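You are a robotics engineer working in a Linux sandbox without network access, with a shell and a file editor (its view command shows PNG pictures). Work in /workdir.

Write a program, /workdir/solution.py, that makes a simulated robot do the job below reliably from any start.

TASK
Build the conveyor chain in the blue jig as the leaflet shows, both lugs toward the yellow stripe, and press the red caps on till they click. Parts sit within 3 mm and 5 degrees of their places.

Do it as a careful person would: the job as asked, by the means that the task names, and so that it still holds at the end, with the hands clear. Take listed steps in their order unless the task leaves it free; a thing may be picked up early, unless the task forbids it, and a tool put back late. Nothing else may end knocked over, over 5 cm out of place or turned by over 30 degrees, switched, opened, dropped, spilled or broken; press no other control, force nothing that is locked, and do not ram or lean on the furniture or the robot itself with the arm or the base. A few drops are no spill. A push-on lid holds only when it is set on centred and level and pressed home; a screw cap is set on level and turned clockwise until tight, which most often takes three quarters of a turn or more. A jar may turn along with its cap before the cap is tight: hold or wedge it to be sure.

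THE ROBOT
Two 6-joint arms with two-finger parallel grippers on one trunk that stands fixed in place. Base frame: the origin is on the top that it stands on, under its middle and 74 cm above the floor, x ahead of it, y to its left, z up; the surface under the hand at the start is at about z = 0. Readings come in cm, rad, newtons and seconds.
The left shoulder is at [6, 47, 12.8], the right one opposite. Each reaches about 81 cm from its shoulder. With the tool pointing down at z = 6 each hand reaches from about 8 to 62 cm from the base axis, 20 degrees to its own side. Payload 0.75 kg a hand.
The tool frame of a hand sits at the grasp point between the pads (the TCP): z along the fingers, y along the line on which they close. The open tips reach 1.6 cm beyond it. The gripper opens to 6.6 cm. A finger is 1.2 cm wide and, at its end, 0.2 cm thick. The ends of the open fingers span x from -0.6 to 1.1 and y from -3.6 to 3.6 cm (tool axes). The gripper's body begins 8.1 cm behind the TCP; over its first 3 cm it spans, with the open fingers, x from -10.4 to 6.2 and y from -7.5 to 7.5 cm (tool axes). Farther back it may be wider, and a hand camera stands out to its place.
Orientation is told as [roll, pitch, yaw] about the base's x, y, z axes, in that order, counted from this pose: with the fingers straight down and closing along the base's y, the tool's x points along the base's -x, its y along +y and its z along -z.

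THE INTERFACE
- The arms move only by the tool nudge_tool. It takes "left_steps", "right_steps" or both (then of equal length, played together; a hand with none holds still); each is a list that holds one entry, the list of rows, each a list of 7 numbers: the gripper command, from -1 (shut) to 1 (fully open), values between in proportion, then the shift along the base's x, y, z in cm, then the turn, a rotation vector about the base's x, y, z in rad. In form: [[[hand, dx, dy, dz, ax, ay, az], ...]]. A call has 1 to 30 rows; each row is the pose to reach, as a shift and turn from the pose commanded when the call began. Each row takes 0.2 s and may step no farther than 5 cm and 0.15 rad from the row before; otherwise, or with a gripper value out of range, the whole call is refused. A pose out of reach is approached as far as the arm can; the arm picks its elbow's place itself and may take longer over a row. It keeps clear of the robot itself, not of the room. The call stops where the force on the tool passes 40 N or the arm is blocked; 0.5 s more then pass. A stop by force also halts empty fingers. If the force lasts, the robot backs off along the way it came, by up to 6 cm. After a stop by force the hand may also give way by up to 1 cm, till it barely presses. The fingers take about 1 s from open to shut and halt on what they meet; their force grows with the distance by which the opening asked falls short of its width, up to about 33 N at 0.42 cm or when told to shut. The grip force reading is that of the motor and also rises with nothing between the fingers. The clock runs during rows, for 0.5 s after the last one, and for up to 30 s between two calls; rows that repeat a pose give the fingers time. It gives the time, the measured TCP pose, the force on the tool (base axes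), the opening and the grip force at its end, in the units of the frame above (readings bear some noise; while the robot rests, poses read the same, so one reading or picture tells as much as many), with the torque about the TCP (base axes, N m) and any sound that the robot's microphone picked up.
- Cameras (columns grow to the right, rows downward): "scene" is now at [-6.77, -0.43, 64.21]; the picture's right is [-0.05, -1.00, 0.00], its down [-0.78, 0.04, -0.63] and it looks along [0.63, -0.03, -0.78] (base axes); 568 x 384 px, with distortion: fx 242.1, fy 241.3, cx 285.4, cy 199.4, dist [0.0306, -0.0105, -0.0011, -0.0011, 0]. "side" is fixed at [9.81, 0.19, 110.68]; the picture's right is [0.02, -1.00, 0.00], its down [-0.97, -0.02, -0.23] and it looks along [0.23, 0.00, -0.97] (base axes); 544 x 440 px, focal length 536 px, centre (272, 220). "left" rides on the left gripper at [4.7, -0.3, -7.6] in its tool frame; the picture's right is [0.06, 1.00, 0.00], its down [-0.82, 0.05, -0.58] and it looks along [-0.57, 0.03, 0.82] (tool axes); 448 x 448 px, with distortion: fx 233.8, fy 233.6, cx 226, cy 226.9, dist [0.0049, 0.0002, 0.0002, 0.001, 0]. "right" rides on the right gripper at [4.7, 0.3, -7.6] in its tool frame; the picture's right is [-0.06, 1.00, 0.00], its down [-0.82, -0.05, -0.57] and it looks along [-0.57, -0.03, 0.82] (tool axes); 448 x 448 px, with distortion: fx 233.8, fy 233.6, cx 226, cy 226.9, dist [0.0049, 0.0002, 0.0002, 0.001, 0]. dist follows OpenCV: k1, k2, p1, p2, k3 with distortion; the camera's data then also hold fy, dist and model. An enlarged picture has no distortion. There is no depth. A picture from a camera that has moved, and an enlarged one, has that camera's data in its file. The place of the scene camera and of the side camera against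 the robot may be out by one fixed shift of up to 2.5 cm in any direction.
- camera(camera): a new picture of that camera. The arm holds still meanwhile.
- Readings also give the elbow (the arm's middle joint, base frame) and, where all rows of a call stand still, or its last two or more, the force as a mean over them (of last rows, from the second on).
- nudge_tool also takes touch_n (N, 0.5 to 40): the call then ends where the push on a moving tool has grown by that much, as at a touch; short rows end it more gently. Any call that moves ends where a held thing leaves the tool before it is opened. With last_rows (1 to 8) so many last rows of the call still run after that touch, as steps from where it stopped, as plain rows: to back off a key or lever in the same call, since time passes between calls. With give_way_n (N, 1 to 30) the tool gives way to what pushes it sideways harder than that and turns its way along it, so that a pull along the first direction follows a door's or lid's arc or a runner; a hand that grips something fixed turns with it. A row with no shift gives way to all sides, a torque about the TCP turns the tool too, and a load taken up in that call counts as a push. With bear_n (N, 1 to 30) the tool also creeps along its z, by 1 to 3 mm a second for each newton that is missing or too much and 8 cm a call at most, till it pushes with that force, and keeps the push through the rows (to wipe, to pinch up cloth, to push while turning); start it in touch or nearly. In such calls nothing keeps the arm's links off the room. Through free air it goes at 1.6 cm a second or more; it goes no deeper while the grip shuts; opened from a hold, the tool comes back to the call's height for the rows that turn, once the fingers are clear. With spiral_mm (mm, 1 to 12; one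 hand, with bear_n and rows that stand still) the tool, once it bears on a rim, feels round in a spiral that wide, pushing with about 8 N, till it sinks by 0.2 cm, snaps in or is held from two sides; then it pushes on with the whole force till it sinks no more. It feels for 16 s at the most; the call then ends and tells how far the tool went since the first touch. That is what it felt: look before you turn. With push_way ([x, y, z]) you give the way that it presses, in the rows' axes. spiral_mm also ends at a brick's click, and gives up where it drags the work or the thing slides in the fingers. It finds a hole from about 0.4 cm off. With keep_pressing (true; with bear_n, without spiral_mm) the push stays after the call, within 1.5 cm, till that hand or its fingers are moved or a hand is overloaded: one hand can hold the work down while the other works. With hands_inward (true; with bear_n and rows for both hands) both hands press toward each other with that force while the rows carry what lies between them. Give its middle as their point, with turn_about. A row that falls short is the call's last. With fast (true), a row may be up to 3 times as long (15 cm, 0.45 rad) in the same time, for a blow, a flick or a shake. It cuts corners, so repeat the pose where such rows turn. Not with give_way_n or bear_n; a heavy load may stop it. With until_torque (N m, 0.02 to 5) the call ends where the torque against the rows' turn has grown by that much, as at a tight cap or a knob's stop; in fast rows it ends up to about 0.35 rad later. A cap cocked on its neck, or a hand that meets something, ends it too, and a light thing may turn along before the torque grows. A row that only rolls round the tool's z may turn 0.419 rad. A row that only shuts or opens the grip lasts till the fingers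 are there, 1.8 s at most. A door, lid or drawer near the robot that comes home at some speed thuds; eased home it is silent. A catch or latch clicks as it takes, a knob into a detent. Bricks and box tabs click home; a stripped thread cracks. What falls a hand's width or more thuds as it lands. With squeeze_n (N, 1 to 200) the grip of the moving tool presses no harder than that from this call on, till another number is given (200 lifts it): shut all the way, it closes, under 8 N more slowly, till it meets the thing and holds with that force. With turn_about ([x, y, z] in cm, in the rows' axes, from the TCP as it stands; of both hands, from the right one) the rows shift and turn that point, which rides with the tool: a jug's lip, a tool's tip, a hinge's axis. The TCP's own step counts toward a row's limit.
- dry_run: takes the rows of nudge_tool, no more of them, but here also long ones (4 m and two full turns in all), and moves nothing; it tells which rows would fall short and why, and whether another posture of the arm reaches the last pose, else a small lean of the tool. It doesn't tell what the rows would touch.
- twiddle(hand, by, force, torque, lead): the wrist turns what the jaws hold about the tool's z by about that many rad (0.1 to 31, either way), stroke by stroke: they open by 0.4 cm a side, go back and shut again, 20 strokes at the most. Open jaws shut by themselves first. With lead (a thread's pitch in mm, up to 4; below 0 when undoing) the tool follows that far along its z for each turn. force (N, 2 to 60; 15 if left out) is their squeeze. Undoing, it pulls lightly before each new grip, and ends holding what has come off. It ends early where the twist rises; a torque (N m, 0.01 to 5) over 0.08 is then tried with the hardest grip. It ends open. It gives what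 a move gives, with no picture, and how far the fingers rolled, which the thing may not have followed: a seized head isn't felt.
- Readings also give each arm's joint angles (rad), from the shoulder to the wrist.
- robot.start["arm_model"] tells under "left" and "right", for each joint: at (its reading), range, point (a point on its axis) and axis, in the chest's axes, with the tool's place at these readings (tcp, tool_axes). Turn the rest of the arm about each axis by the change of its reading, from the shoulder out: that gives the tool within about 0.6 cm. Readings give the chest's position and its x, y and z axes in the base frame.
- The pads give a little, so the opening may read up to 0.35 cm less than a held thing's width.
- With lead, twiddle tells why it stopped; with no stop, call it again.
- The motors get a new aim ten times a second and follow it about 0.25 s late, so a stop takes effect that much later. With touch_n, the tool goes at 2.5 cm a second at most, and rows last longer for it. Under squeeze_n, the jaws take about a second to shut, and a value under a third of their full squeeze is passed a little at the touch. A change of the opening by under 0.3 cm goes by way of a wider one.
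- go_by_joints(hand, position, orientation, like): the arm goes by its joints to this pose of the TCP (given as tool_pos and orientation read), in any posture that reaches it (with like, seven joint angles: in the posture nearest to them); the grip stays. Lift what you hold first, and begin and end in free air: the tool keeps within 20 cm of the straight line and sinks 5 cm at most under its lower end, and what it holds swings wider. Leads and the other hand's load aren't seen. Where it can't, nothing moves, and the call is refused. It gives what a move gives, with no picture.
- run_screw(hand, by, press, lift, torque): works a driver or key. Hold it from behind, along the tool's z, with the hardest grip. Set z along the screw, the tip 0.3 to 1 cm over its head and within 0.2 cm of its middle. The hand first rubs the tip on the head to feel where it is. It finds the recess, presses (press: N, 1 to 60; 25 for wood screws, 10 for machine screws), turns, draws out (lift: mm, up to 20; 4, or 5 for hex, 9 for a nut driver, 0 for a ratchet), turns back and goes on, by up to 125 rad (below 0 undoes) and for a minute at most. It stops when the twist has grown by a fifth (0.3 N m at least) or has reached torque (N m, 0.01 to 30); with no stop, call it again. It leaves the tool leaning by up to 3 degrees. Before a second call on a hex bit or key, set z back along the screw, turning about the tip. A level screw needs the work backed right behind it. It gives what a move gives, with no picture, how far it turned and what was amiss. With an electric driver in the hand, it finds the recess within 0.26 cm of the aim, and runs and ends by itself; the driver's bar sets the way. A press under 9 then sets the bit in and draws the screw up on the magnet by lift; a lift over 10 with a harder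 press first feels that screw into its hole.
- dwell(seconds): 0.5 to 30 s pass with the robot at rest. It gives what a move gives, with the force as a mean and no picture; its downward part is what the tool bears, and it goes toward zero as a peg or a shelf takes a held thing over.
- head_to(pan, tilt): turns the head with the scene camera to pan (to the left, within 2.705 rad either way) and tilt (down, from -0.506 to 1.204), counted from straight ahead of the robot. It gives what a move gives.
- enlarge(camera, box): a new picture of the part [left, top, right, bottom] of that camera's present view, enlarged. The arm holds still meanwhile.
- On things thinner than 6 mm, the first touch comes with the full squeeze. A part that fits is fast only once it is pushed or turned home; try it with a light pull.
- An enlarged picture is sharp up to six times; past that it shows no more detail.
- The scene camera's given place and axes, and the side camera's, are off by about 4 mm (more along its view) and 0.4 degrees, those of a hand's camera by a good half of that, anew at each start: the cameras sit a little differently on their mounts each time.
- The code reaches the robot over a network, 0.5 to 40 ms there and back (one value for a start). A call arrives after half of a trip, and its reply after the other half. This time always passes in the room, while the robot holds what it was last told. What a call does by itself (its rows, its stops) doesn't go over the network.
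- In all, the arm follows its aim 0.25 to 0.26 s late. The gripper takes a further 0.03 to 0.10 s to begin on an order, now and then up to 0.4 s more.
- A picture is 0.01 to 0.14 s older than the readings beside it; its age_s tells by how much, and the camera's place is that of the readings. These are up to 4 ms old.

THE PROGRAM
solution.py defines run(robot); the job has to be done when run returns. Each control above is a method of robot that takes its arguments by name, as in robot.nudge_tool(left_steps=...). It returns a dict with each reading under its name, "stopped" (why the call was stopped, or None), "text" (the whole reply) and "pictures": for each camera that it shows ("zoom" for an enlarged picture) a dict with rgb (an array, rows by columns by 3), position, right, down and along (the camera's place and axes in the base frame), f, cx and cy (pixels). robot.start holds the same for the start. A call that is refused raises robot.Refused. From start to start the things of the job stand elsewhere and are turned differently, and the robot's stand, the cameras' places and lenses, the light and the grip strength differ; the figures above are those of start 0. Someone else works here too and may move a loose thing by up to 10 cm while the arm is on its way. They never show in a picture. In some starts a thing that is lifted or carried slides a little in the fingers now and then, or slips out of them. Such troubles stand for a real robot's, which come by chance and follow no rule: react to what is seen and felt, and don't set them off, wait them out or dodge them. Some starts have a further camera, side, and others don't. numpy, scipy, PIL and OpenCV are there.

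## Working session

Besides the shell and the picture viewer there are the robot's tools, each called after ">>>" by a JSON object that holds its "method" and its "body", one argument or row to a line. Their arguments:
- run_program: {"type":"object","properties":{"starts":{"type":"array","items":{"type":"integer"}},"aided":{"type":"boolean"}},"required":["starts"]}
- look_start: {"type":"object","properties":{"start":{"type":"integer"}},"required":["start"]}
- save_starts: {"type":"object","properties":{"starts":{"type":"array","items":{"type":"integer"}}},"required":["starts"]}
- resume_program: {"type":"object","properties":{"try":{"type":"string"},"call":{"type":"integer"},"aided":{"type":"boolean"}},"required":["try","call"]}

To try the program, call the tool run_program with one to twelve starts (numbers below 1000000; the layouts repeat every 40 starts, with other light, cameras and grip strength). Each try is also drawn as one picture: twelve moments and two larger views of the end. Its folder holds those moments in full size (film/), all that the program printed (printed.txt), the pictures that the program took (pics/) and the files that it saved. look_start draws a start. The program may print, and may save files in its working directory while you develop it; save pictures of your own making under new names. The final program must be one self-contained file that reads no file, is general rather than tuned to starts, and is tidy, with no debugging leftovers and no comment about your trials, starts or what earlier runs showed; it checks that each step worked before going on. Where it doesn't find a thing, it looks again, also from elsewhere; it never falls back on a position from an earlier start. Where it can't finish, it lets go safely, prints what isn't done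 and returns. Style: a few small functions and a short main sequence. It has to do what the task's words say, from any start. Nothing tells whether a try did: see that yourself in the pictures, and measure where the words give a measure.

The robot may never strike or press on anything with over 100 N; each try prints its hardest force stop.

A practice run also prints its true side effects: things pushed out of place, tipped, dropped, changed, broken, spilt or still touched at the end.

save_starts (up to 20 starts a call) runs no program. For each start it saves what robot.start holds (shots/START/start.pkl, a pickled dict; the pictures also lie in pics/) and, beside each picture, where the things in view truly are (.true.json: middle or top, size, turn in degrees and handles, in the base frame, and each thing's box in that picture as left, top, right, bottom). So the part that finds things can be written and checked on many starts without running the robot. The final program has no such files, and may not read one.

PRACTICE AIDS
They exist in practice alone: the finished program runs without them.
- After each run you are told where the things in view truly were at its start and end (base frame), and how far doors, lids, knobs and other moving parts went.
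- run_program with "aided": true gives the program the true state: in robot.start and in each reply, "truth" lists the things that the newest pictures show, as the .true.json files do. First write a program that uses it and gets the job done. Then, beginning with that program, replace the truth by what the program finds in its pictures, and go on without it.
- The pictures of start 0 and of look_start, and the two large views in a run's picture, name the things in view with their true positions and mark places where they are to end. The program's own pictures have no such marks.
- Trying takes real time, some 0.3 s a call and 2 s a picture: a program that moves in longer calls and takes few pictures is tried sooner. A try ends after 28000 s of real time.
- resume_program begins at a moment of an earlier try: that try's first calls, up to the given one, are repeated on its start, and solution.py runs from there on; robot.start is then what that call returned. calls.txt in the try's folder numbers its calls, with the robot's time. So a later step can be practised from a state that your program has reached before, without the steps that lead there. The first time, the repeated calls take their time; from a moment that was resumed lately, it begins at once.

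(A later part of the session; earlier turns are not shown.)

```bash
cd /workdir && cat src/40_survey.py src/50_arm.py
```

```text
# ---------------------------------------------------------------- finding things on the table

CELL = 0.25
GRID = np.dstack(np.meshgrid(np.arange(-10, 78, CELL), np.arange(-66, 62, CELL), indexing="ij"))


def panorama(robot, pan=0.0):
    """A sharp view of the table, pieced together from enlarged pictures of the scene camera."""
    robot.head_to(pan=pan, tilt=1.1)
    whole = robot.camera(camera="scene")["pictures"]["scene"]
    focal, size = 960, (1640, 1060)
    sharp = np.array([[focal, 0, size[0] / 2], [0, focal, size[1] / 2], [0, 0, 1]])
    rough = sample(whole["rgb"], cv2.initUndistortRectifyMap(*lens_of(whole), None, sharp, size, cv2.CV_32FC2)[0])
    rgb = rough.copy()
    for y, x in product((-0.34, 0, 0.34), (-0.55, 0, 0.55)):
        rays = np.array([[x - 0.29, y - 0.19, 1], [x + 0.29, y + 0.19, 1]])
        corners = cv2.projectPoints(rays, np.zeros(3), np.zeros(3), *lens_of(whole))[0]
        box = np.clip(corners, 0, whole["rgb"].shape[1::-1]).astype(int).ravel().tolist()
        tile = robot.enlarge(camera="scene", box=box)["pictures"]["zoom"]
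        onto = (sharp @ np.linalg.inv(lens_of(tile)[0]))[:2]
        under = cv2.warpAffine(rough, onto, tile["rgb"].shape[1::-1], flags=cv2.WARP_INVERSE_MAP)
        matched = np.clip(tile["rgb"] * (under.mean((0, 1)) / tile["rgb"].mean((0, 1))), 0, 255)
        cv2.warpAffine(matched.astype(np.uint8), onto, size, rgb, borderMode=cv2.BORDER_TRANSPARENT)
    return View(rgb, focal, sharp[:2, 2], camera_of(whole))


def from_above(view, z):
    """The view laid out over the table's grid, true for things at the height z."""
    return sample(cv2.GaussianBlur(view.rgb, (0, 0), 1), view.pixels(np.insert(GRID, 2, z, axis=2)))


def find_jig(view):
    """The jig's pose, with y toward the yellow stripe."""
    red, green, blue = from_above(view, JIG_TOP).astype(float).transpose(2, 0, 1)
    mask = (blue > 1.25 * red + 5) & (blue > 1.12 * green)
    _, labels, stats, _ = cv2.connectedComponentsWithStats(mask.astype(np.uint8))
    for label in 1 + np.argsort(-stats[1:, cv2.CC_STAT_AREA])[:2]:
        cells = GRID[labels == label]
        along = np.linalg.svd(cells - cells.mean(0), full_matrices=False)[2][0]
        guess = shift(*cells.mean(0)) @ turn("z", np.arctan2(along[1], along[0]))
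        yellow = (GRID[np.minimum(red, green) > 1.3 * blue] - guess[:2, 3]) @ guess[:2, :2]
        if yellow[(abs(yellow) < (18, 4.2)).all(1), 1].sum() < 0:
            guess = guess @ turn("z", np.pi)
        rough = fit(view, JIG, guess, spread(1, 1.2, 1.8, 0.2, 0.2, 2))
        found = fit(view, JIG, rough.pose, spread(0.2, 0.2, 0.3, 0.05, 0.05, 0.3))
        if found.support > 0.55:
            return found.pose
    return None


def find_leaflet(view, jig):
    """The pose of the foot of the leaflet, which leans behind the jig."""
    behind = shift(jig[0, 3] + 18, jig[1, 3]) @ turn("z", -np.pi / 2)
    return fit(view, LEAFLET, behind, spread(3, 1, 0.1, 0.5, 0, 3)).pose


def likely_parts(view, kind):
    """Scored guesses where the view has the outline and the tint of a kind's top face."""
    rgb = from_above(view, kind.stock + kind.face)
    field = directions(np.log(rgb.astype(np.float32) + 50), 0.006)
    red, green, blue = np.log((rgb + 8.0) / (cv2.medianBlur(rgb, 61) + 8.0)).transpose(2, 0, 1)
    slack = np.add((0.04, 0.12, 0.12), 0.3 * np.abs(kind.tint))
    tinted = np.exp(-0.5 * (((np.dstack([red - green, blue - green, green]) - kind.tint) / slack) ** 2).sum(2))
    outline = kind.shape.edges[abs(kind.shape.edges[:, 2] - kind.face) < 0.03]
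    angles = [0.0] if kind in ROUND else np.arange(0, np.pi, np.pi / 24)
    scores = []
    for angle in angles:
        cells = np.round(apply(turn("z", angle), outline[:, :3])[:, :2] / CELL).astype(np.int32) + 20
        kernel, face = np.zeros((41, 41, 2), np.float32), np.zeros((41, 41), np.float32)
        np.add.at(kernel, tuple(cells.T), doubled(apply(turn("z", angle), outline[:, 3:])[:, :2] * (1, -1)))
        cv2.fillConvexPoly(face, cv2.convexHull(cells[:, ::-1].copy()), 1)
        edged = sum(cv2.filter2D(field[..., k], -1, kernel[..., k]) for k in (0, 1)) / len(outline)
        scores.append(edged * ((0.1 if kind is CAP else 0.4) + cv2.filter2D(tinted, -1, face / face.sum())))
    best, turned = np.max(scores, axis=0), np.argmax(scores, axis=0)
    peaks = np.argwhere((best > 0.1) & (best == cv2.dilate(best, np.ones((11, 11)))))
    return [(best[i, j], Part(kind, shift(*GRID[i, j], kind.stock) @ turn("z", angles[turned[i, j]]))) for i, j in peaks]


def spine(part):
    """Points along the middle line of a part, on the table."""
    return apply(part.pose, np.outer(np.linspace(-1, 1, 7) * (part.kind not in ROUND), (HALF, 0, 0)))[:, :2]


def apart(one, other):
    return np.linalg.norm(spine(one)[:, None] - spine(other), axis=2).min()


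def find_parts(view, wanted, known, hidden):
    """The parts of the wanted kinds in a view, leaving out the known ones and what is hidden."""
    wanted, found = list(wanted), []
    guesses = sorted((guess for kind in KINDS for guess in likely_parts(view, kind)), key=lambda guess: -guess[0])
    guesses = [(score, part) for score, part in guesses[:300] if not hidden(apply(part.pose, [(0, 0, part.kind.face)]))[0]
               and all(apart(part, other) > 1.5 for other in known)]
    while guesses and wanted:
        top, first = guesses[0]
        rivals = []
        for score, part in guesses:
            if score > 0.5 * top and np.linalg.norm((part.pose - first.pose)[:2, 3]) < 2.5:
                leeway = spread(0.3, 0.3, 0, 0, 0, 0 if part.kind in ROUND else 4)
                for flip in (0, np.pi) if part.kind is LUG_PLATE else (0,):
                    rivals.append((score, part.kind, fit(view, part.kind.shape, part.pose @ turn("z", flip), leeway, hidden=hidden)))
        score, kind, best = max(rivals, key=lambda rival: rival[2].support + 0.2 * rival[0])
        del guesses[0]
        if best.support > 0.52:
            guesses = [guess for guess in guesses if apart(guess[1], Part(kind, best.pose)) > 2]
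            if kind in wanted:
                wanted.remove(kind)
                found.append(Part(kind, best.pose))
    return found
# ---------------------------------------------------------------- the arms

# The hand's frame lies between the fingertips: z points to the wrist, x to the camera's side.
HAND_IN_TOOL = pose((0.25, 0, 1.6), np.diag([1.0, -1, -1]))
TOOL_IN_HAND = inverse(HAND_IN_TOOL)
WRIST_IN_HAND = TOOL_IN_HAND @ shift(z=-19.98)
UPPER_ARM, FOREARM, KINK = np.hypot(30, 5.955), 30.0, np.arctan2(5.955, 30)
LOWEST = np.array([-3.0, -1.75, KINK + 0.2, -3.0, 0.1, -3.0])
HIGHEST = np.array([3.0, 1.2, 3.05, 3.0, 2.15, 3.0])
STICTION = np.array([0.005, 0.014, 0.005, 0.001, 0.0005, 0.003])
SAG = np.array([0, 0.014, 0.008, 0, 0, 0])
STIFFNESS = np.array([4000, 20000, 20000, 1200, 5000, 800])  # N cm / rad
WIDEST = 6.6
FINGER = np.array([(-0.6, -0.04, -0.05), (0.6, -0.04, -0.05), (0.65, 0.3, -0.05), (2.5, 2.1, 7), (1.5, 3, 8.5), (-1.5, -0.04, 8)])


def forward(shoulder, joints):
    """The hand's pose at the joint angles."""
    waist, lift, elbow, roll, bend, spin = joints
    return (pose(shoulder) @ turn("z", waist) @ turn("y", lift + KINK) @ shift(z=UPPER_ARM) @ turn("y", elbow - KINK)
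            @ shift(z=FOREARM) @ turn("z", roll) @ turn("y", bend) @ turn("z", spin) @ inverse(WRIST_IN_HAND))


def backward(shoulder, hand):
    """The joint angles for a pose of the hand; the elbow is straight where it is too far."""
    x, y, z = (hand @ WRIST_IN_HAND)[:3, 3] - shoulder
    cosine = np.clip((x * x + y * y + z * z - UPPER_ARM ** 2 - FOREARM ** 2) / (2 * UPPER_ARM * FOREARM), -1, 1)
    waist, elbow = np.arctan2(y, x), np.arccos(cosine)
    lift = np.arctan2(np.hypot(x, y), z) - np.arctan2(FOREARM * np.sin(elbow), UPPER_ARM + FOREARM * cosine)
    wrist = turn("y", -lift - elbow) @ turn("z", -waist) @ hand @ WRIST_IN_HAND
    return np.array([waist, lift - KINK, elbow + KINK, np.arctan2(wrist[1, 2], wrist[0, 2]), lean(wrist),
                     np.arctan2(wrist[2, 1], -wrist[2, 0])])


def opening_for(kind):
    return max(kind.handle.width + 1.2, 3.0)


class Arm:
    """An arm that learns, from its camera, by how much its joints and its base are off their readings."""

    def __init__(self, robot, side):
        self.robot, self.side, self.sign = robot, side, 1 if side == "left" else -1
        self.shoulder = np.array([6, 47 * self.sign, 12.8])
        self.errors = np.zeros(9)
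        self.doubt = np.diag(np.r_[np.radians([0.5, 0.4, 0.4, 2.5, 2.5, 2.5]), 1, 1, 0.3] ** 2)
        self.read(robot.start)
        self.aim, self.opening = self.joints - SAG, WIDEST
        self.load, self.snapped = None, False
        self.mount = TOOL_IN_HAND @ inverse(self.tool) @ camera_of(robot.start["pictures"][side])
        self.home = shift(25, 40 * self.sign, 23) @ turn("z", np.pi)

    def read(self, reply):
        axes = Rotation.from_euler("xyz", reply[self.side + "_orientation"]).as_matrix() @ np.diag([-1, 1, -1])
        self.tool = pose(reply[self.side + "_tool_pos"], axes)
        self.joints = backward(self.shoulder, self.tool @ HAND_IN_TOOL)
        self.width = reply[self.side + "_grip_width"]

    def hand_at(self, joints, errors=None):
        errors = self.errors if errors is None else errors
        return forward(self.shoulder + errors[6:], joints + errors[:6])

    def joints_for(self, hand):
        return backward(self.shoulder + self.errors[6:], hand) - self.errors[:6]

    @property
    def hand(self):
        return self.hand_at(self.joints)

    def links(self, joints):
        """The outermost points of the upper arm and the forearm."""
        upper = pose(self.shoulder + self.errors[6:]) @ turn("z", joints[0]) @ turn("y", joints[1])
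        fore = upper @ turn("y", KINK) @ shift(z=UPPER_ARM) @ turn("y", joints[2] - KINK)
        return np.vstack([apply(upper, [(1.3, -4.7, 31.7), (1.3, 4.7, 31.7), (-1, -2, 31.7), (-1, 2, 31.7)]),
                          apply(fore, list(product([0], (-3.5, 3.5), (12, 18, 24, 30))))])

    def jacobian(self):
        return np.array([difference(self.hand_at(self.joints + step), self.hand) for step in 1e-4 * np.eye(6)]).T / 1e-4

    def steps(self, start, aims):
        """The tool's shifts and turns from one aim of the motors to others."""
        first, *tools = (forward(self.shoulder, joints) @ TOOL_IN_HAND for joints in [start, *aims])
        return np.array([difference(tool, first) for tool in tools])

    def play(self, postures):
        """Drives the arm through the postures, and checks that it was not stopped and has kept its load."""
        aims = [self.aim]
        for aim in np.clip(np.array(postures) - SAG, LOWEST, HIGHEST):
            sizes = np.linalg.norm(self.steps(aims[-1], [aim]).reshape(2, 3), axis=1) / (4.5, 0.14)
            aims += list(np.linspace(aims[-1], aim, int(sizes.max()) + 2)[1:])
        for batch in np.array_split(aims[1:], len(aims) // 31 + 1):
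            rows = np.insert(self.steps(self.aim, batch), 0, 2 * self.opening / WIDEST - 1, axis=1)
            reply = self.robot.nudge_tool(**{self.side + "_steps": [rows.tolist()]})
            self.snapped |= "snap" in str(reply.get("heard"))
            short = reply["stopped"] or "out of reach" in reply["text"]
            self.read(self.robot.dwell(seconds=1) if short else reply)
            self.aim = self.joints - SAG if short else batch[-1]
            if self.load and self.width < 0.35 * self.load.kind.handle.width:
                name, self.load = self.load.kind.name, None
                raise Trouble(f"the {name} slipped out of the fingers")
            if short:
                raise Trouble(f"the {self.side} arm fell short ({reply['stopped'] or 'out of reach'})")

    def way(self, start, goal, pace):
        """Postures along which the wrist goes straight and the fingertips rise or sink evenly."""
        first, last = self.joints_for(start), self.joints_for(goal)
        ends = [np.r_[(hand @ WRIST_IN_HAND)[:2, 3], hand[2, 3]] for hand in (start, goal)]
        hands = []
        for share in np.linspace(0, 1, 17):
            hand = self.hand_at(first + share * (last - first))
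            hands.append(shift(*ends[0] + share * (ends[1] - ends[0]) - np.r_[(hand @ WRIST_IN_HAND)[:2, 3], hand[2, 3]]) @ hand)
        steps = np.array([difference(*pair) for pair in zip(hands[1:], hands)]).reshape(-1, 2, 3)
        rows = np.r_[0, np.cumsum((np.linalg.norm(steps, axis=2) / (pace, 0.12)).max(1))]
        marks = np.linspace(0, rows[-1], int(rows[-1]) + 2)[1:]
        return np.array([np.interp(marks, rows, angles) for angles in zip(*map(self.joints_for, hands))]).T

    def move(self, goal, pace=3.5):
        """Moves the hand, aiming ahead of each joint by what it will hang back."""
        postures = self.way(self.hand, goal, pace)
        leads = STICTION * np.clip(np.diff([self.joints, *postures], axis=0) * len(postures) / 0.003, -1, 1)
        self.play([self.joints + leads[0], *postures + leads, postures[-1] + leads[-1]])

    def settle(self, goal, within):
        """Comes down onto a pose in free air, each joint from a known side, and corrects the aim till it is met."""
        target = self.joints_for(goal)
        rise = self.joints_for(shift(z=0.4) @ goal) - target
        side, last = np.copysign(1, rise), 0
        start, end = target + rise + side * (STICTION + 0.005), target - side * STICTION
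        for gain in 0.9, 0.8, 0.6, 0.5, 0.5, 0.5:
            self.play([start, *np.linspace(start, end, 3), end])
            miss = difference(self.hand, goal)
            if min(miss[2], last) > within + 0.45:
                raise Trouble(f"something is in the way of the {self.side} hand")
            self.aim, last = self.aim + gain * (self.joints - target), miss[2]
            if np.hypot(*miss[:2]) < within and abs(miss[2]) < within + 0.08 and np.linalg.norm(miss[3:]) < within / 5:
                return

    def lower(self, goal, point=(0, 0, 0)):
        """Sinks by short steps, which press only lightly, and tells how far above its goal a point came to rest."""
        height = apply(self.hand - goal, point)[2]
        while True:
            wanted = max(height - 0.9, -0.35)
            self.move(shift(z=wanted) @ goal, 0.4)
            height = apply(self.hand - goal, point)[2]
            if height > wanted + 0.35 or wanted < -0.1:
                return height

    def press(self, forces):
        """Pushes straight down with each force in turn, till something snaps."""
        rest, give = self.joints, -self.jacobian()[2] / STIFFNESS
        for force in forces:
            if not self.snapped:
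                self.play([rest + give * (force - 3), rest + give * force, rest + give * force])

    def grip(self, opening):
        """Eases off where the hand stands, and opens or shuts the fingers."""
        self.opening = opening
        self.play([self.joints] * 2)

    def release(self):
        self.grip(0)
        kind, self.load = self.load.kind, None
        self.grip(opening_for(kind))
        self.move(shift(z=2.5) @ self.hand, 0.8)

    def look(self, point, radius):
        """An enlarged picture of what lies within the radius of a point, with the fingers masked."""
        camera = self.hand @ self.mount
        whole = self.robot.start["pictures"][self.side]
        seen, size = apply(inverse(camera), point), np.array(whole["rgb"].shape[1::-1])
        half = np.clip(whole["f"] * radius / seen[2], size.min() / 8, size.min() / 2)
        middle = np.clip(whole["f"] * seen[:2] / seen[2] + (whole["cx"], whole["cy"]), half, size - half)
        box = np.r_[middle - half, middle + half].astype(int).tolist()
        picture = self.robot.enlarge(camera=self.side, box=box)["pictures"]["zoom"]
        view = View(picture["rgb"], picture["f"], lens_of(picture)[0][:2, 2], camera)
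        for side in -1, 1:
            pixels = view.pixels(apply(self.hand, (FINGER + (0, self.width / 2, 0)) * (1, side, 1)))
            cv2.fillConvexPoly(view.clear, cv2.convexHull(np.round(pixels).astype(np.int32)), 0)
        return view

    def learn(self, view, shape, guess, leeway, hidden=None):
        """Fits a thing whose pose is known to within the leeway, and corrects the arm and the view by it."""
        hand, near = self.hand, pose(np.r_[self.hand[:2, 3], guess[2, 3]])
        effect = np.array([untwist(inverse(near) @ hand @ inverse(self.hand_at(self.joints, self.errors + step)) @ near)
                           for step in 1e-4 * np.eye(9)]).T / 1e-4
        expected = effect @ self.doubt @ effect.T + leeway + spread(0.25, 0.25, 0.25, 0.6, 0.6, 0.6)
        found = fit(view, shape, guess, expected, near, hidden)
        if found.support > SURE and found.offset @ np.linalg.solve(expected, found.offset) < 25:
            gain = self.doubt @ effect.T @ np.linalg.inv(expected)
            self.errors = self.errors + gain @ found.offset
            self.doubt = self.doubt - gain @ (expected - found.covariance) @ gain.T
            correction = self.hand @ inverse(hand)
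            view.camera, found.pose = correction @ view.camera, correction @ found.pose
        return found

    def check_mount(self, views):
        """Corrects the camera's place on the hand by where the views show the fingers."""
        fits = [fit(View(view.rgb, view.focal, view.centre, view.camera), finger_shape(self.width), view.camera @ inverse(self.mount),
                    spread(0.25, 0.25, 0.45, 0.3, 0.3, 0.3), view.camera) for view in views]
        self.mount = self.mount @ inverse(twist(np.median([found.offset for found in fits], axis=0)))
```

```bash
cd /workdir && cat src/60_bench.py src/65_plan.py
```

```text
# ---------------------------------------------------------------- what is known of the bench

def behind(view, shape, place, margin=0.05):
    """A test for the points that a thing hides in a view."""
    back = inverse(place)
    return lambda points: shape.hides(apply(back, points), (back @ view.camera)[:3, 3], margin)


def either(*tests):
    return lambda points: np.any([test(points) for test in tests], axis=0)


def blocks(shape, place):
    """A shape's solids as obstacles: (pose, half sizes, rounding of the upright edges)."""
    posts = [(x, y, 0, 0, radius, bottom, top + 0.2, 0) for x, y, radius, bottom, top in shape.posts]
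    return [(place @ shift(x, y, (bottom + top) / 2), (length, width, (top - bottom) / 2), rounding)
            for x, y, length, width, rounding, bottom, top, _ in shape.solids + posts]


class Obstacles:
    """Things to keep clear of, and poses of the hand that led to trouble."""

    def __init__(self, boxes, shunned=()):
        self.shunned = shunned
        places, sizes, roundings = zip(*boxes)
        self.backs = np.array([inverse(place) for place in places])
        self.sizes, self.roundings = np.array(sizes)[:, None], np.array(roundings)[:, None]

    def distance(self, points):
        out = np.abs(points @ self.backs[:, :3, :3].transpose(0, 2, 1) + self.backs[:, None, :3, 3]) - self.sizes
        aside = np.hypot(*np.maximum(out[..., :2], 0).transpose(2, 0, 1)) + np.minimum(out[..., :2].max(2), 0) - self.roundings
        both = np.array([aside, out[..., 2]])
        return (np.hypot(*np.maximum(both, 0)) + np.minimum(both.max(0), 0)).min(0)


class Bench:
    """The jig, the parts built into it (in its frame) and the loose parts, as the scene camera places them."""

    def __init__(self, robot):
        self.robot, self.arms = robot, [Arm(robot, "left"), Arm(robot, "right")]
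        self.jig = self.leaflet = self.eye = None
        self.built, self.loose, self.rack, self.ghosts, self.shunned = [], [], [], [], []
        self.pegs = {seat: np.array([seat * PITCH, 0]) for seat in ROLLER.seats}

    def chain(self):
        shape = JIG
        for kind, seat in self.built:
            shape = shape.plus(kind.shape, self.seat(kind, seat))
        return shape

    def seat(self, kind, seat):
        """A part's place in the jig's frame, by the pins and posts as they were last seen."""
        if kind in ROUND:
            return shift(*self.pegs[seat], kind.level)
        first, last = self.pegs[seat - 0.5], self.pegs[seat + 0.5]
        return shift(*(first + last) / 2, kind.level) @ turn("z", np.arctan2(*(last - first)[::-1]))

    def build_in(self, kind, seat, found):
        """Notes that a part is in, and where the pins stand by its pose."""
        self.built.append((kind, seat))
        for end in (-0.5, 0.5):
            if kind is PIN_LINK:
                self.pegs[seat + end] = apply(found, (end * PITCH, 0, 0))[:2]
            elif kind is BUSH_LINK and abs(seat + end) < 2:
                self.pegs[seat + end] = np.array([(seat + end) * PITCH, apply(found, (end * PITCH, 0, 0))[1]])
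                self.pegs[seat + 3 * end][0] = (seat + 3 * end) * PITCH

    def open_seats(self, kind):
        return [seat for seat in kind.seats if (kind, seat) not in self.built]

    def missing(self):
        have = [part.kind for part in self.loose]
        return [kind for kind in KINDS for _ in range(len(self.open_seats(kind)) - have.count(kind))]

    def covered(self, view):
        """A test for the points that lie behind the jig or the leaflet in a view."""
        sheet = apply(self.leaflet, [(-21, 0, 0), (21, 0, 0), (21, 19, 33), (-21, 19, 33)]) - view.camera[:3, 3]
        normals = np.cross(sheet, np.roll(sheet, 1, axis=0))
        return either(behind(view, self.chain(), self.jig), lambda points: ((points - view.camera[:3, 3]) @ normals.T > 0).all(1))

    def fixtures(self):
        """The leaflet, the walls behind it and to its right, and the robot's pole and bases."""
        boxes = [(self.leaflet @ turn("x", -np.pi / 6) @ shift(0, 8, 19), (21, 8, 19), 0),
                 (self.leaflet @ shift(y=30), (100, 10, 100), 0), (shift(y=self.jig[1, 3] - 75), (100, 10, 100), 0),
                 (shift(), (0, 0, 3), 5.5), (shift(-1), (0, 0, 70), 4)]
        return boxes + [(shift(*arm.shoulder[:2] + arm.errors[6:8]), (0, 0, top), radius)
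                        for arm in self.arms for top, radius in ((2, 10.5), (8, 7), (20, 5))]

    def obstacles(self, without=None):
        boxes = self.fixtures() + self.rack + blocks(self.chain(), self.jig)
        for part in self.loose:
            if part is not without:
                boxes += blocks(part.kind.shape, part.pose)
        return Obstacles(boxes, self.shunned)

    def scene_views(self):
        """Views of the table from the head, with their heights counted from the jig's foot."""
        for pan in 0.0, 0.25, -0.25:
            view = panorama(self.robot, pan)
            if self.jig is None:
                jig = find_jig(view)
                if jig is None:
                    continue
                self.eye = view.camera[:3, 3] - (0, 0, jig[2, 3])
                self.jig = shift(*jig[:2, 3]) @ turn("z", heading(jig))
            view.camera[2, 3] = self.eye[2]
            if self.leaflet is None:
                self.leaflet = find_leaflet(view, self.jig)
            yield view

    def search(self, views):
        """Goes through the views till every part is accounted for."""
        for view in views:
            fixtures = Obstacles(self.fixtures())
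            hidden = either(self.covered(view), lambda points: fixtures.distance(points) < 0.3)
            self.loose += find_parts(view, self.missing(), self.loose + self.ghosts, hidden)
            if not self.missing():
                break
# ---------------------------------------------------------------- choosing how to hold a part

TILTS = np.radians([-25, -12, 0, 10, 20, 28, 35])
CRUISE = 10.0
BODY = np.array([*product((-3, 3), (-7.5, -3.7, 0, 3.7, 7.5), [9.7]), *product((-3, 3), (-7.5, 7.5), [13]), (6, 0, 8), (6, 0, 11),
                 *product((-11, -7), (-2.5, 2.5), (11, 15)), *product((-3, 3), (-3, 3), [24])])


@dataclass
class Grasp:
    cost: float
    arm: Arm
    hold: np.ndarray  # the hand's pose in the frame of the part
    taken: float      # which of its like turns the part is taken to lie in
    turned: float     # by how much it ends turned on its place


def hold(handle, angle, tilt, height):
    """The hand's pose on a part that lies at a height; a tilt brings the camera over the part."""
    length = (handle.middle[2] - max(handle.bottom, -height - 0.1) - 0.52 * abs(np.sin(tilt))) / np.cos(tilt)
    return shift(*handle.middle) @ turn("z", np.radians(angle)) @ turn("y", -tilt) @ shift(z=-length)


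def finger_points(opening):
    outline = np.array([(-0.55, 0.2, 0), (0.55, 0.2, 0), (-0.7, 0.45, 1.2), (0.85, 0.5, 1.2), (-0.85, 0.8, 2.6), (1.2, 0.85, 2.6),
                        (-1, 0.5, 3.8), (1.5, 0.5, 3.8), (-1.2, 1.5, 5), (1.9, 1.5, 5), (-1.5, 2.5, 8), (2.5, 2.5, 8)])
    outline[:, 1] += opening / 2
    return np.vstack([outline, outline * (1, -1, 1)])


def awkwardness(arm, hand, opening, obstacles):
    """A cost that grows as a pose of the hand nears the joints' limits or an obstacle."""
    cost = 0.0
    for height, ease in (0, (0, 0, 0.75, 0, 0.55, 0.3)), (max(2.0, CRUISE - hand[2, 3]), (0, 0, 0.45, 0, 0.4, 0.2)):
        joints = arm.joints_for(shift(z=height) @ hand)
        room = np.minimum(joints - LOWEST, HIGHEST - joints)
        gap = obstacles.distance(arm.links(joints)).min() if room.min() > 0.1 else 0
        if gap < 1:
            return np.inf
        cost += 12 * (np.maximum(ease - room, 0) ** 2).sum() + 0.5 * joints[3] ** 2 + 0.2 * max(4 - gap, 0) ** 2
    for other in obstacles.shunned:
        cost += 2 * np.exp(-((difference(hand, other) / (4, 4, 20, 0.4, 0.4, 0.6)) ** 2).sum())
    fingers = obstacles.distance(apply(hand, finger_points(opening))).min()
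    body = apply(hand, BODY)
    body = min(obstacles.distance(body).min(), body[:, 2].min())
    return cost + 4 * max(0.5 - fingers, 0) ** 2 + 0.3 * max(4 - body, 0) ** 2 + 20 * max(1 - body, 0)


def best_grasp(arms, kind, source, target, obstacles):
    """The least awkward way for one of the arms to take a part at the source and set it down at the target."""
    turns = np.arange(kind.turns) * 2 * np.pi / kind.turns
    grasps = []
    for arm, angle, tilt in product(arms, kind.handle.angles, TILTS):
        held = hold(kind.handle, angle, tilt, source[2, 3])
        take, give = (np.array([awkwardness(arm, place @ turn("z", turned) @ held, opening_for(kind), obstacles) for turned in turns])
                      for place in (source, shift(z=0.6) @ target))
        cost = take.min() + give.min() + (5 if kind is CAP else 3) * (tilt - 0.05) ** 2 + 0.3 * np.sin(np.radians(2 * angle)) ** 2
        grasps.append(Grasp(cost, arm, held, turns[take.argmin()], turns[give.argmin()]))
    return min(grasps, key=lambda grasp: grasp.cost)


def free_places(kind, obstacles):
    """Places for a part on the table between the arms, each with a cost for being cramped."""
    spots = np.array(list(product(np.arange(12, 30, 2.0), np.arange(-14, 15, 2.0), [0.5])))
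    crowding = np.maximum(kind.radius + 2 - obstacles.distance(spots), 0) ** 2 + 0.002 * spots[:, 1] ** 2 + 0.002 * (spots[:, 0] - 18) ** 2
    for spot, angle in product(spots[np.argsort(crowding)[:4]], np.arange(0, 2 * np.pi / kind.turns, np.pi / 4)):
        place = shift(*spot[:2]) @ turn("z", angle)
        gap = obstacles.distance(apply(place, kind.shape.edges[::4, :3])).min()
        yield 2 * max(1.5 - gap, 0) ** 2, place


def relay_place(arms, part, target, obstacles):
    """The free place from which a part is best taken anew, and the cost of going by it."""
    return min(((cost + sum(best_grasp(arms, part.kind, *ends, obstacles).cost for ends in ((part.pose, place), (place, target))), place)
                for cost, place in free_places(part.kind, obstacles)), key=lambda option: option[0])


def resting_place(arm, obstacles):
    """The free place where an arm can best lay down the part that it holds."""
    load = arm.load
    turns = [turn("z", angle) for angle in np.arange(load.kind.turns) * 2 * np.pi / load.kind.turns]
    return min(((cost + awkwardness(arm, place @ turned @ inverse(load.pose), opening_for(load.kind), obstacles), place @ turned)
                for (cost, place), turned in product(free_places(load.kind, obstacles), turns)), key=lambda option: option[0])[1]


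def raised(hand, height=CRUISE):
    return shift(z=max(0, height - hand[2, 3])) @ hand


def route(arm, start, goal, obstacles):
    """The stops of a way with room to spare: straight, or over the open middle of the table."""
    def room(stops):
        postures = np.vstack([arm.way(*leg, 3) for leg in zip([start, *stops], stops)])
        hand = np.vstack([BODY, finger_points(6)])
        gaps = [obstacles.distance(np.vstack([arm.links(joints), apply(arm.hand_at(joints), hand)])).min() for joints in postures]
        return min(3, *gaps) - 20 * abs(postures - np.clip(postures, LOWEST, HIGHEST)).max() - 0.2 * len(stops)

    middle = arm.joints_for(shift(26, 22 * arm.sign, 12))
    first, last = (arm.hand_at(np.r_[middle[:5], arm.joints_for(hand)[5]]) for hand in (start, goal))
    return max([goal], [first, goal], [last, goal], [first, last, goal], key=room)
```

```bash
cd /workdir && cat src/70_task.py; cat dev/wrap.py
```

```text
# ---------------------------------------------------------------- moving about

def travel(bench, arm, goal):
    """Takes the other arm out of the way, then goes up, across and down."""
    for other in bench.arms:
        if other is not arm:
            park(bench, other)
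    if arm.hand[2, 3] < CRUISE - 1.5:
        arm.move(raised(arm.hand), 1.5)
    for stop in route(arm, arm.hand, raised(goal), bench.obstacles()):
        arm.move(stop)
    if goal[2, 3] <= CRUISE:
        arm.settle(goal, 0.8)


def park(bench, arm):
    if np.linalg.norm(difference(arm.home, arm.hand)[:3]) > 6:
        travel(bench, arm, arm.home)


def calibrate(bench, arm):
    """Lets an arm learn its errors from a few looks at the jig."""
    x, y = bench.jig[:2, 3]
    looks = []
    for dx, dy, z, angle in (0, 15, 11, 1.7), (2, 14, 10, 3.1), (0, 15, 10, 4.6):
        travel(bench, arm, shift(x + dx, y + arm.sign * dy, z) @ turn("z", arm.sign * angle))
        looks.append((arm.joints, arm.look(apply(arm.hand, (1, 0, -4)), 9)))
    arm.check_mount([view for _, view in looks])
    supports = []
    for arm.joints, view in looks:
        view.camera = arm.hand @ arm.mount
        supports.append(arm.learn(view, JIG, bench.jig, 0).support)
    if np.median(supports) < SURE:
        raise Trouble(f"the {arm.side} hand's camera does not see the jig")


def hand_views(bench):
    """Views of the table around the jig from the hands."""
    for arm, (dx, dy) in product(bench.arms, ((4, 17), (-10, 17))):
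        arm.opening = WIDEST
        travel(bench, arm, shift(*bench.jig[:2, 3] + (dx, arm.sign * dy), 15) @ turn("z", -arm.sign * np.pi / 2) @ turn("y", -0.6))
        yield arm.look(apply(arm.hand, (0, 0, -5)), 50)


def survey(bench):
    """Finds the jig and the loose parts with the head, and with the hands what the head does not see."""
    bench.loose = []
    bench.search(bench.scene_views())
    if bench.jig is None:
        raise Trouble("the jig is not found")
    for arm in bench.arms[::-1]:
        if not arm.errors.any():
            calibrate(bench, arm)
    if bench.missing():
        bench.search(hand_views(bench))
    bench.rack = bench.rack or [(part.pose @ shift(x, 0, -0.7), (0.4, 4, 0.7), 0)
                                for part in bench.loose if part.kind is INNER_PLATE for x in (-2.3, 2.3)]


# ---------------------------------------------------------------- handling the parts

NEARLY = spread(0.15, 0.15, 0.15, 0.4, 0.4, 0.4)


def seen(found, name):
    if found.support < SURE:
        raise Trouble(f"the {name} is not seen where it should be")
    return found.pose


def locate(bench, arm, part):
    """The pose of a loose part under the hand. One that seems to lie on the rack may lie farther off, on the table."""
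    kind, ray = part.kind, part.pose[:3, 3] - bench.eye
    view = arm.look(part.pose[:3, 3], kind.radius + 3)
    leeway = spread(0.4, 0.4, 0, 0, 0, 0 if kind in ROUND else 3)
    found = arm.learn(view, kind.shape, part.pose, leeway, bench.covered(view))
    if found.support < SURE and kind.stock:
        part.pose = shift(*ray * -part.pose[2, 3] / ray[2]) @ part.pose
        found = arm.learn(view, kind.shape, part.pose, leeway, bench.covered(view))
    return seen(found, kind.name)


def pick(bench, part, grasp):
    """Takes a loose part."""
    arm, kind = grasp.arm, part.kind
    part.pose = part.pose @ turn("z", grasp.taken)
    travel(bench, arm, shift(z=7) @ part.pose @ grasp.hold)
    place = locate(bench, arm, part)
    arm.opening = opening_for(kind)
    arm.move(shift(z=2.5) @ place @ grasp.hold, 1.5)
    arm.settle(shift(z=2) @ place @ grasp.hold, 0.3)
    view = arm.look(place[:3, 3], kind.radius + 1.5)
    place = seen(fit(view, kind.shape, place, NEARLY, hidden=bench.covered(view)), kind.name)
    arm.settle(shift(z=0.6) @ place @ grasp.hold, 0.12)
    arm.move(place @ grasp.hold, 0.4)
    note('PICK', kind.name, untwist(inverse(place @ grasp.hold) @ arm.hand) * [1, 1, 1, 57, 57, 57])
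    arm.grip(0)
    if abs(arm.width - kind.handle.width + 0.1) > 0.26:
        raise Trouble(f"the fingers missed the {kind.name}")
    bench.loose.remove(part)
    held = inverse(arm.hand) @ place
    arm.load = Part(kind, shift(y=-apply(held, kind.handle.middle)[1]) @ held)


def see_load(arm, view):
    """Finds how the held part lies in the fingers now; it may have slid."""
    load = arm.load
    fits = [fit(view, load.kind.shape, arm.hand @ load.pose, leeway, arm.hand)
            for leeway in (spread(0.15, 0.08, 0.15, 1, 2, 1.5), spread(0.5, 0.08, 0.6, 1.5, 8, 4))]
    load.pose = inverse(arm.hand) @ seen(fits[int(fits[1].support > fits[0].support + 0.05)], f"held {load.kind.name}")
    note('HELD', untwist(load.pose) * [1, 1, 1, 57, 57, 57])


def put_down(bench, arm, place):
    """Lays the held part on the table."""
    load, goal = arm.load, place @ inverse(arm.load.pose)
    travel(bench, arm, shift(z=6) @ goal)
    arm.move(shift(z=1) @ goal, 1.5)
    arm.lower(shift(z=-0.5) @ goal)
    bench.loose.append(Part(load.kind, place))
    arm.release()


def align(bench, arm, place):
    """Brings the held part right above its place in the jig's frame, and returns the jig's pose as the hand sees it."""
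    chain, load, jig = bench.chain(), arm.load, None
    for _ in range(5):
        view = arm.look(apply(arm.hand, load.pose[:3, 3] + (0.7, 0, 0)), 6.5)
        see_load(arm, arm.look(arm.hand[:3, 3], 2.5) if load.kind is CAP else view)
        hidden = behind(view, load.kind.shape, arm.hand @ load.pose)
        jig = seen(arm.learn(view, chain, bench.jig, 0, hidden) if jig is None else fit(view, chain, jig, NEARLY, jig @ place, hidden), "jig")
        hover = jig @ shift(z=load.kind.depth + 0.4) @ place @ inverse(load.pose)
        miss = difference(hover, arm.hand)
        note('ALIGN', miss * [1, 1, 1, 57, 57, 57])
        miss = np.linalg.norm(miss * (1, 1, 0.3, 2, 2, HALF))
        if miss > 0.08:
            arm.settle(hover, 0.07)
        if miss < 0.2:
            return jig
    raise Trouble(f"the {load.kind.name} does not come to rest above its place")


def inspect(bench, arm, kind, place, jig):
    """The jig's pose, and in its frame the pose of a part just let go."""
    chain, view = bench.chain(), arm.look((jig @ place)[:3, 3], 7)
    jig = seen(fit(view, chain, jig, NEARLY, jig @ place, behind(view, kind.shape, jig @ place)), "jig")
    found = fit(view, kind.shape, jig @ place, spread(0.1, 0.1, 0.2, 1.5, 1.5, 1), hidden=behind(view, chain, jig, -0.03))
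    note('SEATED', kind.name, place[0, 3] / PITCH, difference(inverse(jig) @ found.pose, place) * [1, 1, 1, 57, 57, 57], found.support)
    return jig, inverse(jig) @ seen(found, kind.name)


def tap(arm, top):
    """Presses a cap home with the shut fingertips."""
    goal = pose(top, arm.hand[:3, :3])
    arm.grip(0)
    arm.settle(shift(z=0.5) @ goal, 0.1)
    arm.lower(goal)
    arm.press((10, 16, 22, 27, 32))
    arm.grip(0)
    arm.move(shift(z=2) @ arm.hand, 0.8)
    arm.grip(3)


def insert(bench, arm, seat, turned):
    """Sets the held part into its place and checks that it sits there."""
    load, kind = arm.load, arm.load.kind
    place = bench.seat(kind, seat) @ turn("z", turned)
    travel(bench, arm, bench.jig @ raised(place, 8) @ inverse(load.pose))
    arm.snapped = False
    for _ in range(4):
        jig = align(bench, arm, place)
        height = arm.lower(jig @ place @ inverse(load.pose), load.pose[:3, 3])
        note('REST', kind.name, difference(inverse(jig) @ arm.hand @ load.pose, place) * [1, 1, 1, 57, 57, 57])
        if height < max(kind.depth / 2 + 0.05, kind.depth - 0.6):
            break
        arm.move(shift(z=kind.depth - height + 1) @ arm.hand, 0.5)
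    else:
        raise Trouble(f"the {kind.name} does not go in")
    if kind is CAP:
        arm.press((10, 15, 20, 24))
    arm.release()
    jig, found = inspect(bench, arm, kind, place, jig)
    if kind is CAP and not arm.snapped:
        tap(arm, apply(jig @ found, (0, 0, 1.45)))
        jig, found = inspect(bench, arm, kind, place, jig)
    ends = np.array([(-HALF, 0, 0), (HALF, 0, 0)]) * (kind not in ROUND)
    if not arm.snapped and abs(apply(found, ends) - apply(place, ends)).max() > 0.25:
        bench.loose.append(Part(kind, bench.jig @ found))
    else:
        bench.build_in(kind, seat, found @ turn("z", -turned))


def install(bench, kind, seat):
    """Takes a part one step toward its seat: into the jig, or to where a hand can take it there."""
    parts = sorted((part for part in bench.loose if part.kind is kind), key=lambda part: (inverse(bench.jig) @ part.pose)[0, 3])
    if not parts:
        raise Trouble(f"no further {kind.name} is found")
    target = bench.jig @ bench.seat(kind, seat)
    part = min(parts, key=lambda part: apart(part, Part(kind, target)))
    if apart(part, Part(kind, target)) > 2:
        part = parts[:1 + sum(other < seat for other in bench.open_seats(kind))][-1]
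    obstacles = bench.obstacles(part)
    grasp = best_grasp(bench.arms, kind, part.pose, target, obstacles)
    cost, place = relay_place(bench.arms, part, target, obstacles) if grasp.cost > 3 else (np.inf, None)
    note('PART', kind.name, seat, part.pose[:3, 3], grasp.arm.side, grasp.cost, np.degrees([np.arcsin(grasp.hold[2, 0]), heading(grasp.hold), grasp.turned]), cost)
    if min(cost, grasp.cost) > 40:
        raise Trouble(f"the {kind.name} is out of reach")
    if cost + 1 < grasp.cost:
        grasp = best_grasp(bench.arms, kind, part.pose, place, obstacles)
        pick(bench, part, grasp)
        put_down(bench, grasp.arm, place @ turn("z", grasp.turned))
    else:
        pick(bench, part, grasp)
        insert(bench, grasp.arm, seat, grasp.turned)


def clear_hands(bench):
    """Lays down what the hands hold and takes them out of the way."""
    for arm in sorted(bench.arms * 3, key=lambda arm: arm.hand[2, 3]):
        try:
            if arm.load:
                put_down(bench, arm, resting_place(arm, bench.obstacles()))
            if arm.opening == 0:
                arm.grip(min(arm.width + 1.2, WIDEST))
            park(bench, arm)
        except Trouble as trouble:
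            print(f"While clearing the hands, {trouble}.")


def complete(bench, kind, seat):
    """Works on one seat till its part is in, and looks anew after each trouble."""
    for _ in range(8):
        try:
            if not any(part.kind is kind for part in bench.loose):
                clear_hands(bench)
                survey(bench)
            install(bench, kind, seat)
        except Trouble as trouble:
            print(f"Looking again, as {trouble}.")
            note('TROUBLE', trouble)
            bench.shunned.append(min((arm.hand for arm in bench.arms), key=lambda hand: hand[2, 3]))
            clear_hands(bench)
            bench.loose = []
        if seat not in bench.open_seats(kind):
            return
    raise Trouble(f"a {kind.name} could not be put in")


def run(robot):
    bench = Bench(robot)
    try:
        for arm in bench.arms:
            arm.move(arm.home)
        for kind in KINDS:
            for seat in kind.seats:
                complete(bench, kind, seat)
    except Trouble as trouble:
        undone = ", ".join(f"{len(bench.open_seats(kind))} x {kind.name}" for kind in KINDS if bench.open_seats(kind))
        print(f"Not finished, as {trouble}. Still to put in: {undone}.")
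    clear_hands(bench)


# ================================================================ development wrapper
import pickle, traceback, sys, time as _time
np.set_printoptions(suppress=True, linewidth=200, precision=2)
_OUT, _REPLIES, _SHOTS = [], [], []
_STATE = dict(time=0.0)


def note(*items):
    _OUT.append(f"{len(_REPLIES):4d} " + " ".join(f"{i:.2f}" if isinstance(i, float) else str(i) for i in items))


class _Recorder:
    def __init__(self, robot):
        self._robot, self.start, self.Refused = robot, robot.start, robot.Refused

    def __getattr__(self, name):
        def call(**options):
            reply = getattr(self._robot, name)(**options)
            kept = dict(reply, pictures={k: dict(p, rgb=None) for k, p in reply.get("pictures", {}).items()})
            _REPLIES.append((name, options, kept))
            return reply
        return call


_fit, _play, _look, _run = fit, Arm.play, Arm.look, run


def fit(view, shape, guess, covariance, pivot=None, hidden=None):
    found = _fit(view, shape, guess, covariance, pivot, hidden)
    if hasattr(view, "marks") and sys._getframe(1).f_code.co_name not in ("find_parts", "tumbled"):
        edges = Fitter(view, shape, found.pose, np.eye(6), hidden=hidden).visible(np.zeros(6))
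        view.marks.append(view.pixels(apply(found.pose, edges[:, :3])).astype(np.float32))
        note("   fit", sys._getframe(1).f_code.co_name, len(edges), float(found.support), found.offset * [1, 1, 1, 57, 57, 57], "z", float(found.pose[2, 3]))
    return found


def _logged_look(self, *arguments):
    view = _look(self, *arguments)
    view.marks = []
    _SHOTS.append((len(_REPLIES), view.marks))
    return view


def _logged_play(self, postures, *arguments, **options):
    try:
        return _play(self, postures, *arguments, **options)
    finally:
        r = _REPLIES[-1][2]
        caller = sys._getframe(1)
        goal = caller.f_locals.get("goal")
        miss = difference(self.hand, goal) * [1, 1, 1, 57, 57, 57] if getattr(goal, "shape", 0) == (4, 4) else ""
        extra = [l for l in r["text"].split("\n") if not l.startswith(("time", "left_", "right_", "chest", "head pan", "left joints", "right joints"))]
        note("     ", self.side[0], caller.f_code.co_name, r.get("time"), self.hand[:3, 3], miss, "w", self.width, "F", r.get(self.side + "_contact_force"), *extra)


Arm.look, Arm.play = _logged_look, _logged_play


def print(*items):
    note("PRINT", *items)


def run(robot):
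    try:
        _run(_Recorder(robot))
        sys.stdout.write(f"calls {len(_REPLIES)} troubles {sum('TROUBLE' in l for l in _OUT)} parts {sum('PART' in l for l in _OUT)} rests {sum('REST' in l for l in _OUT)} " + "".join(l for l in _OUT if 'Not fin' in l) + "\n")
    except Exception:
        note(traceback.format_exc())
        sys.stdout.write(traceback.format_exc()[-300:])
    finally:
        open("out.txt", "w").write("\n".join(_OUT) + "\n")
        pickle.dump((robot.start, _REPLIES, _SHOTS), open("log.pkl", "wb"))
```

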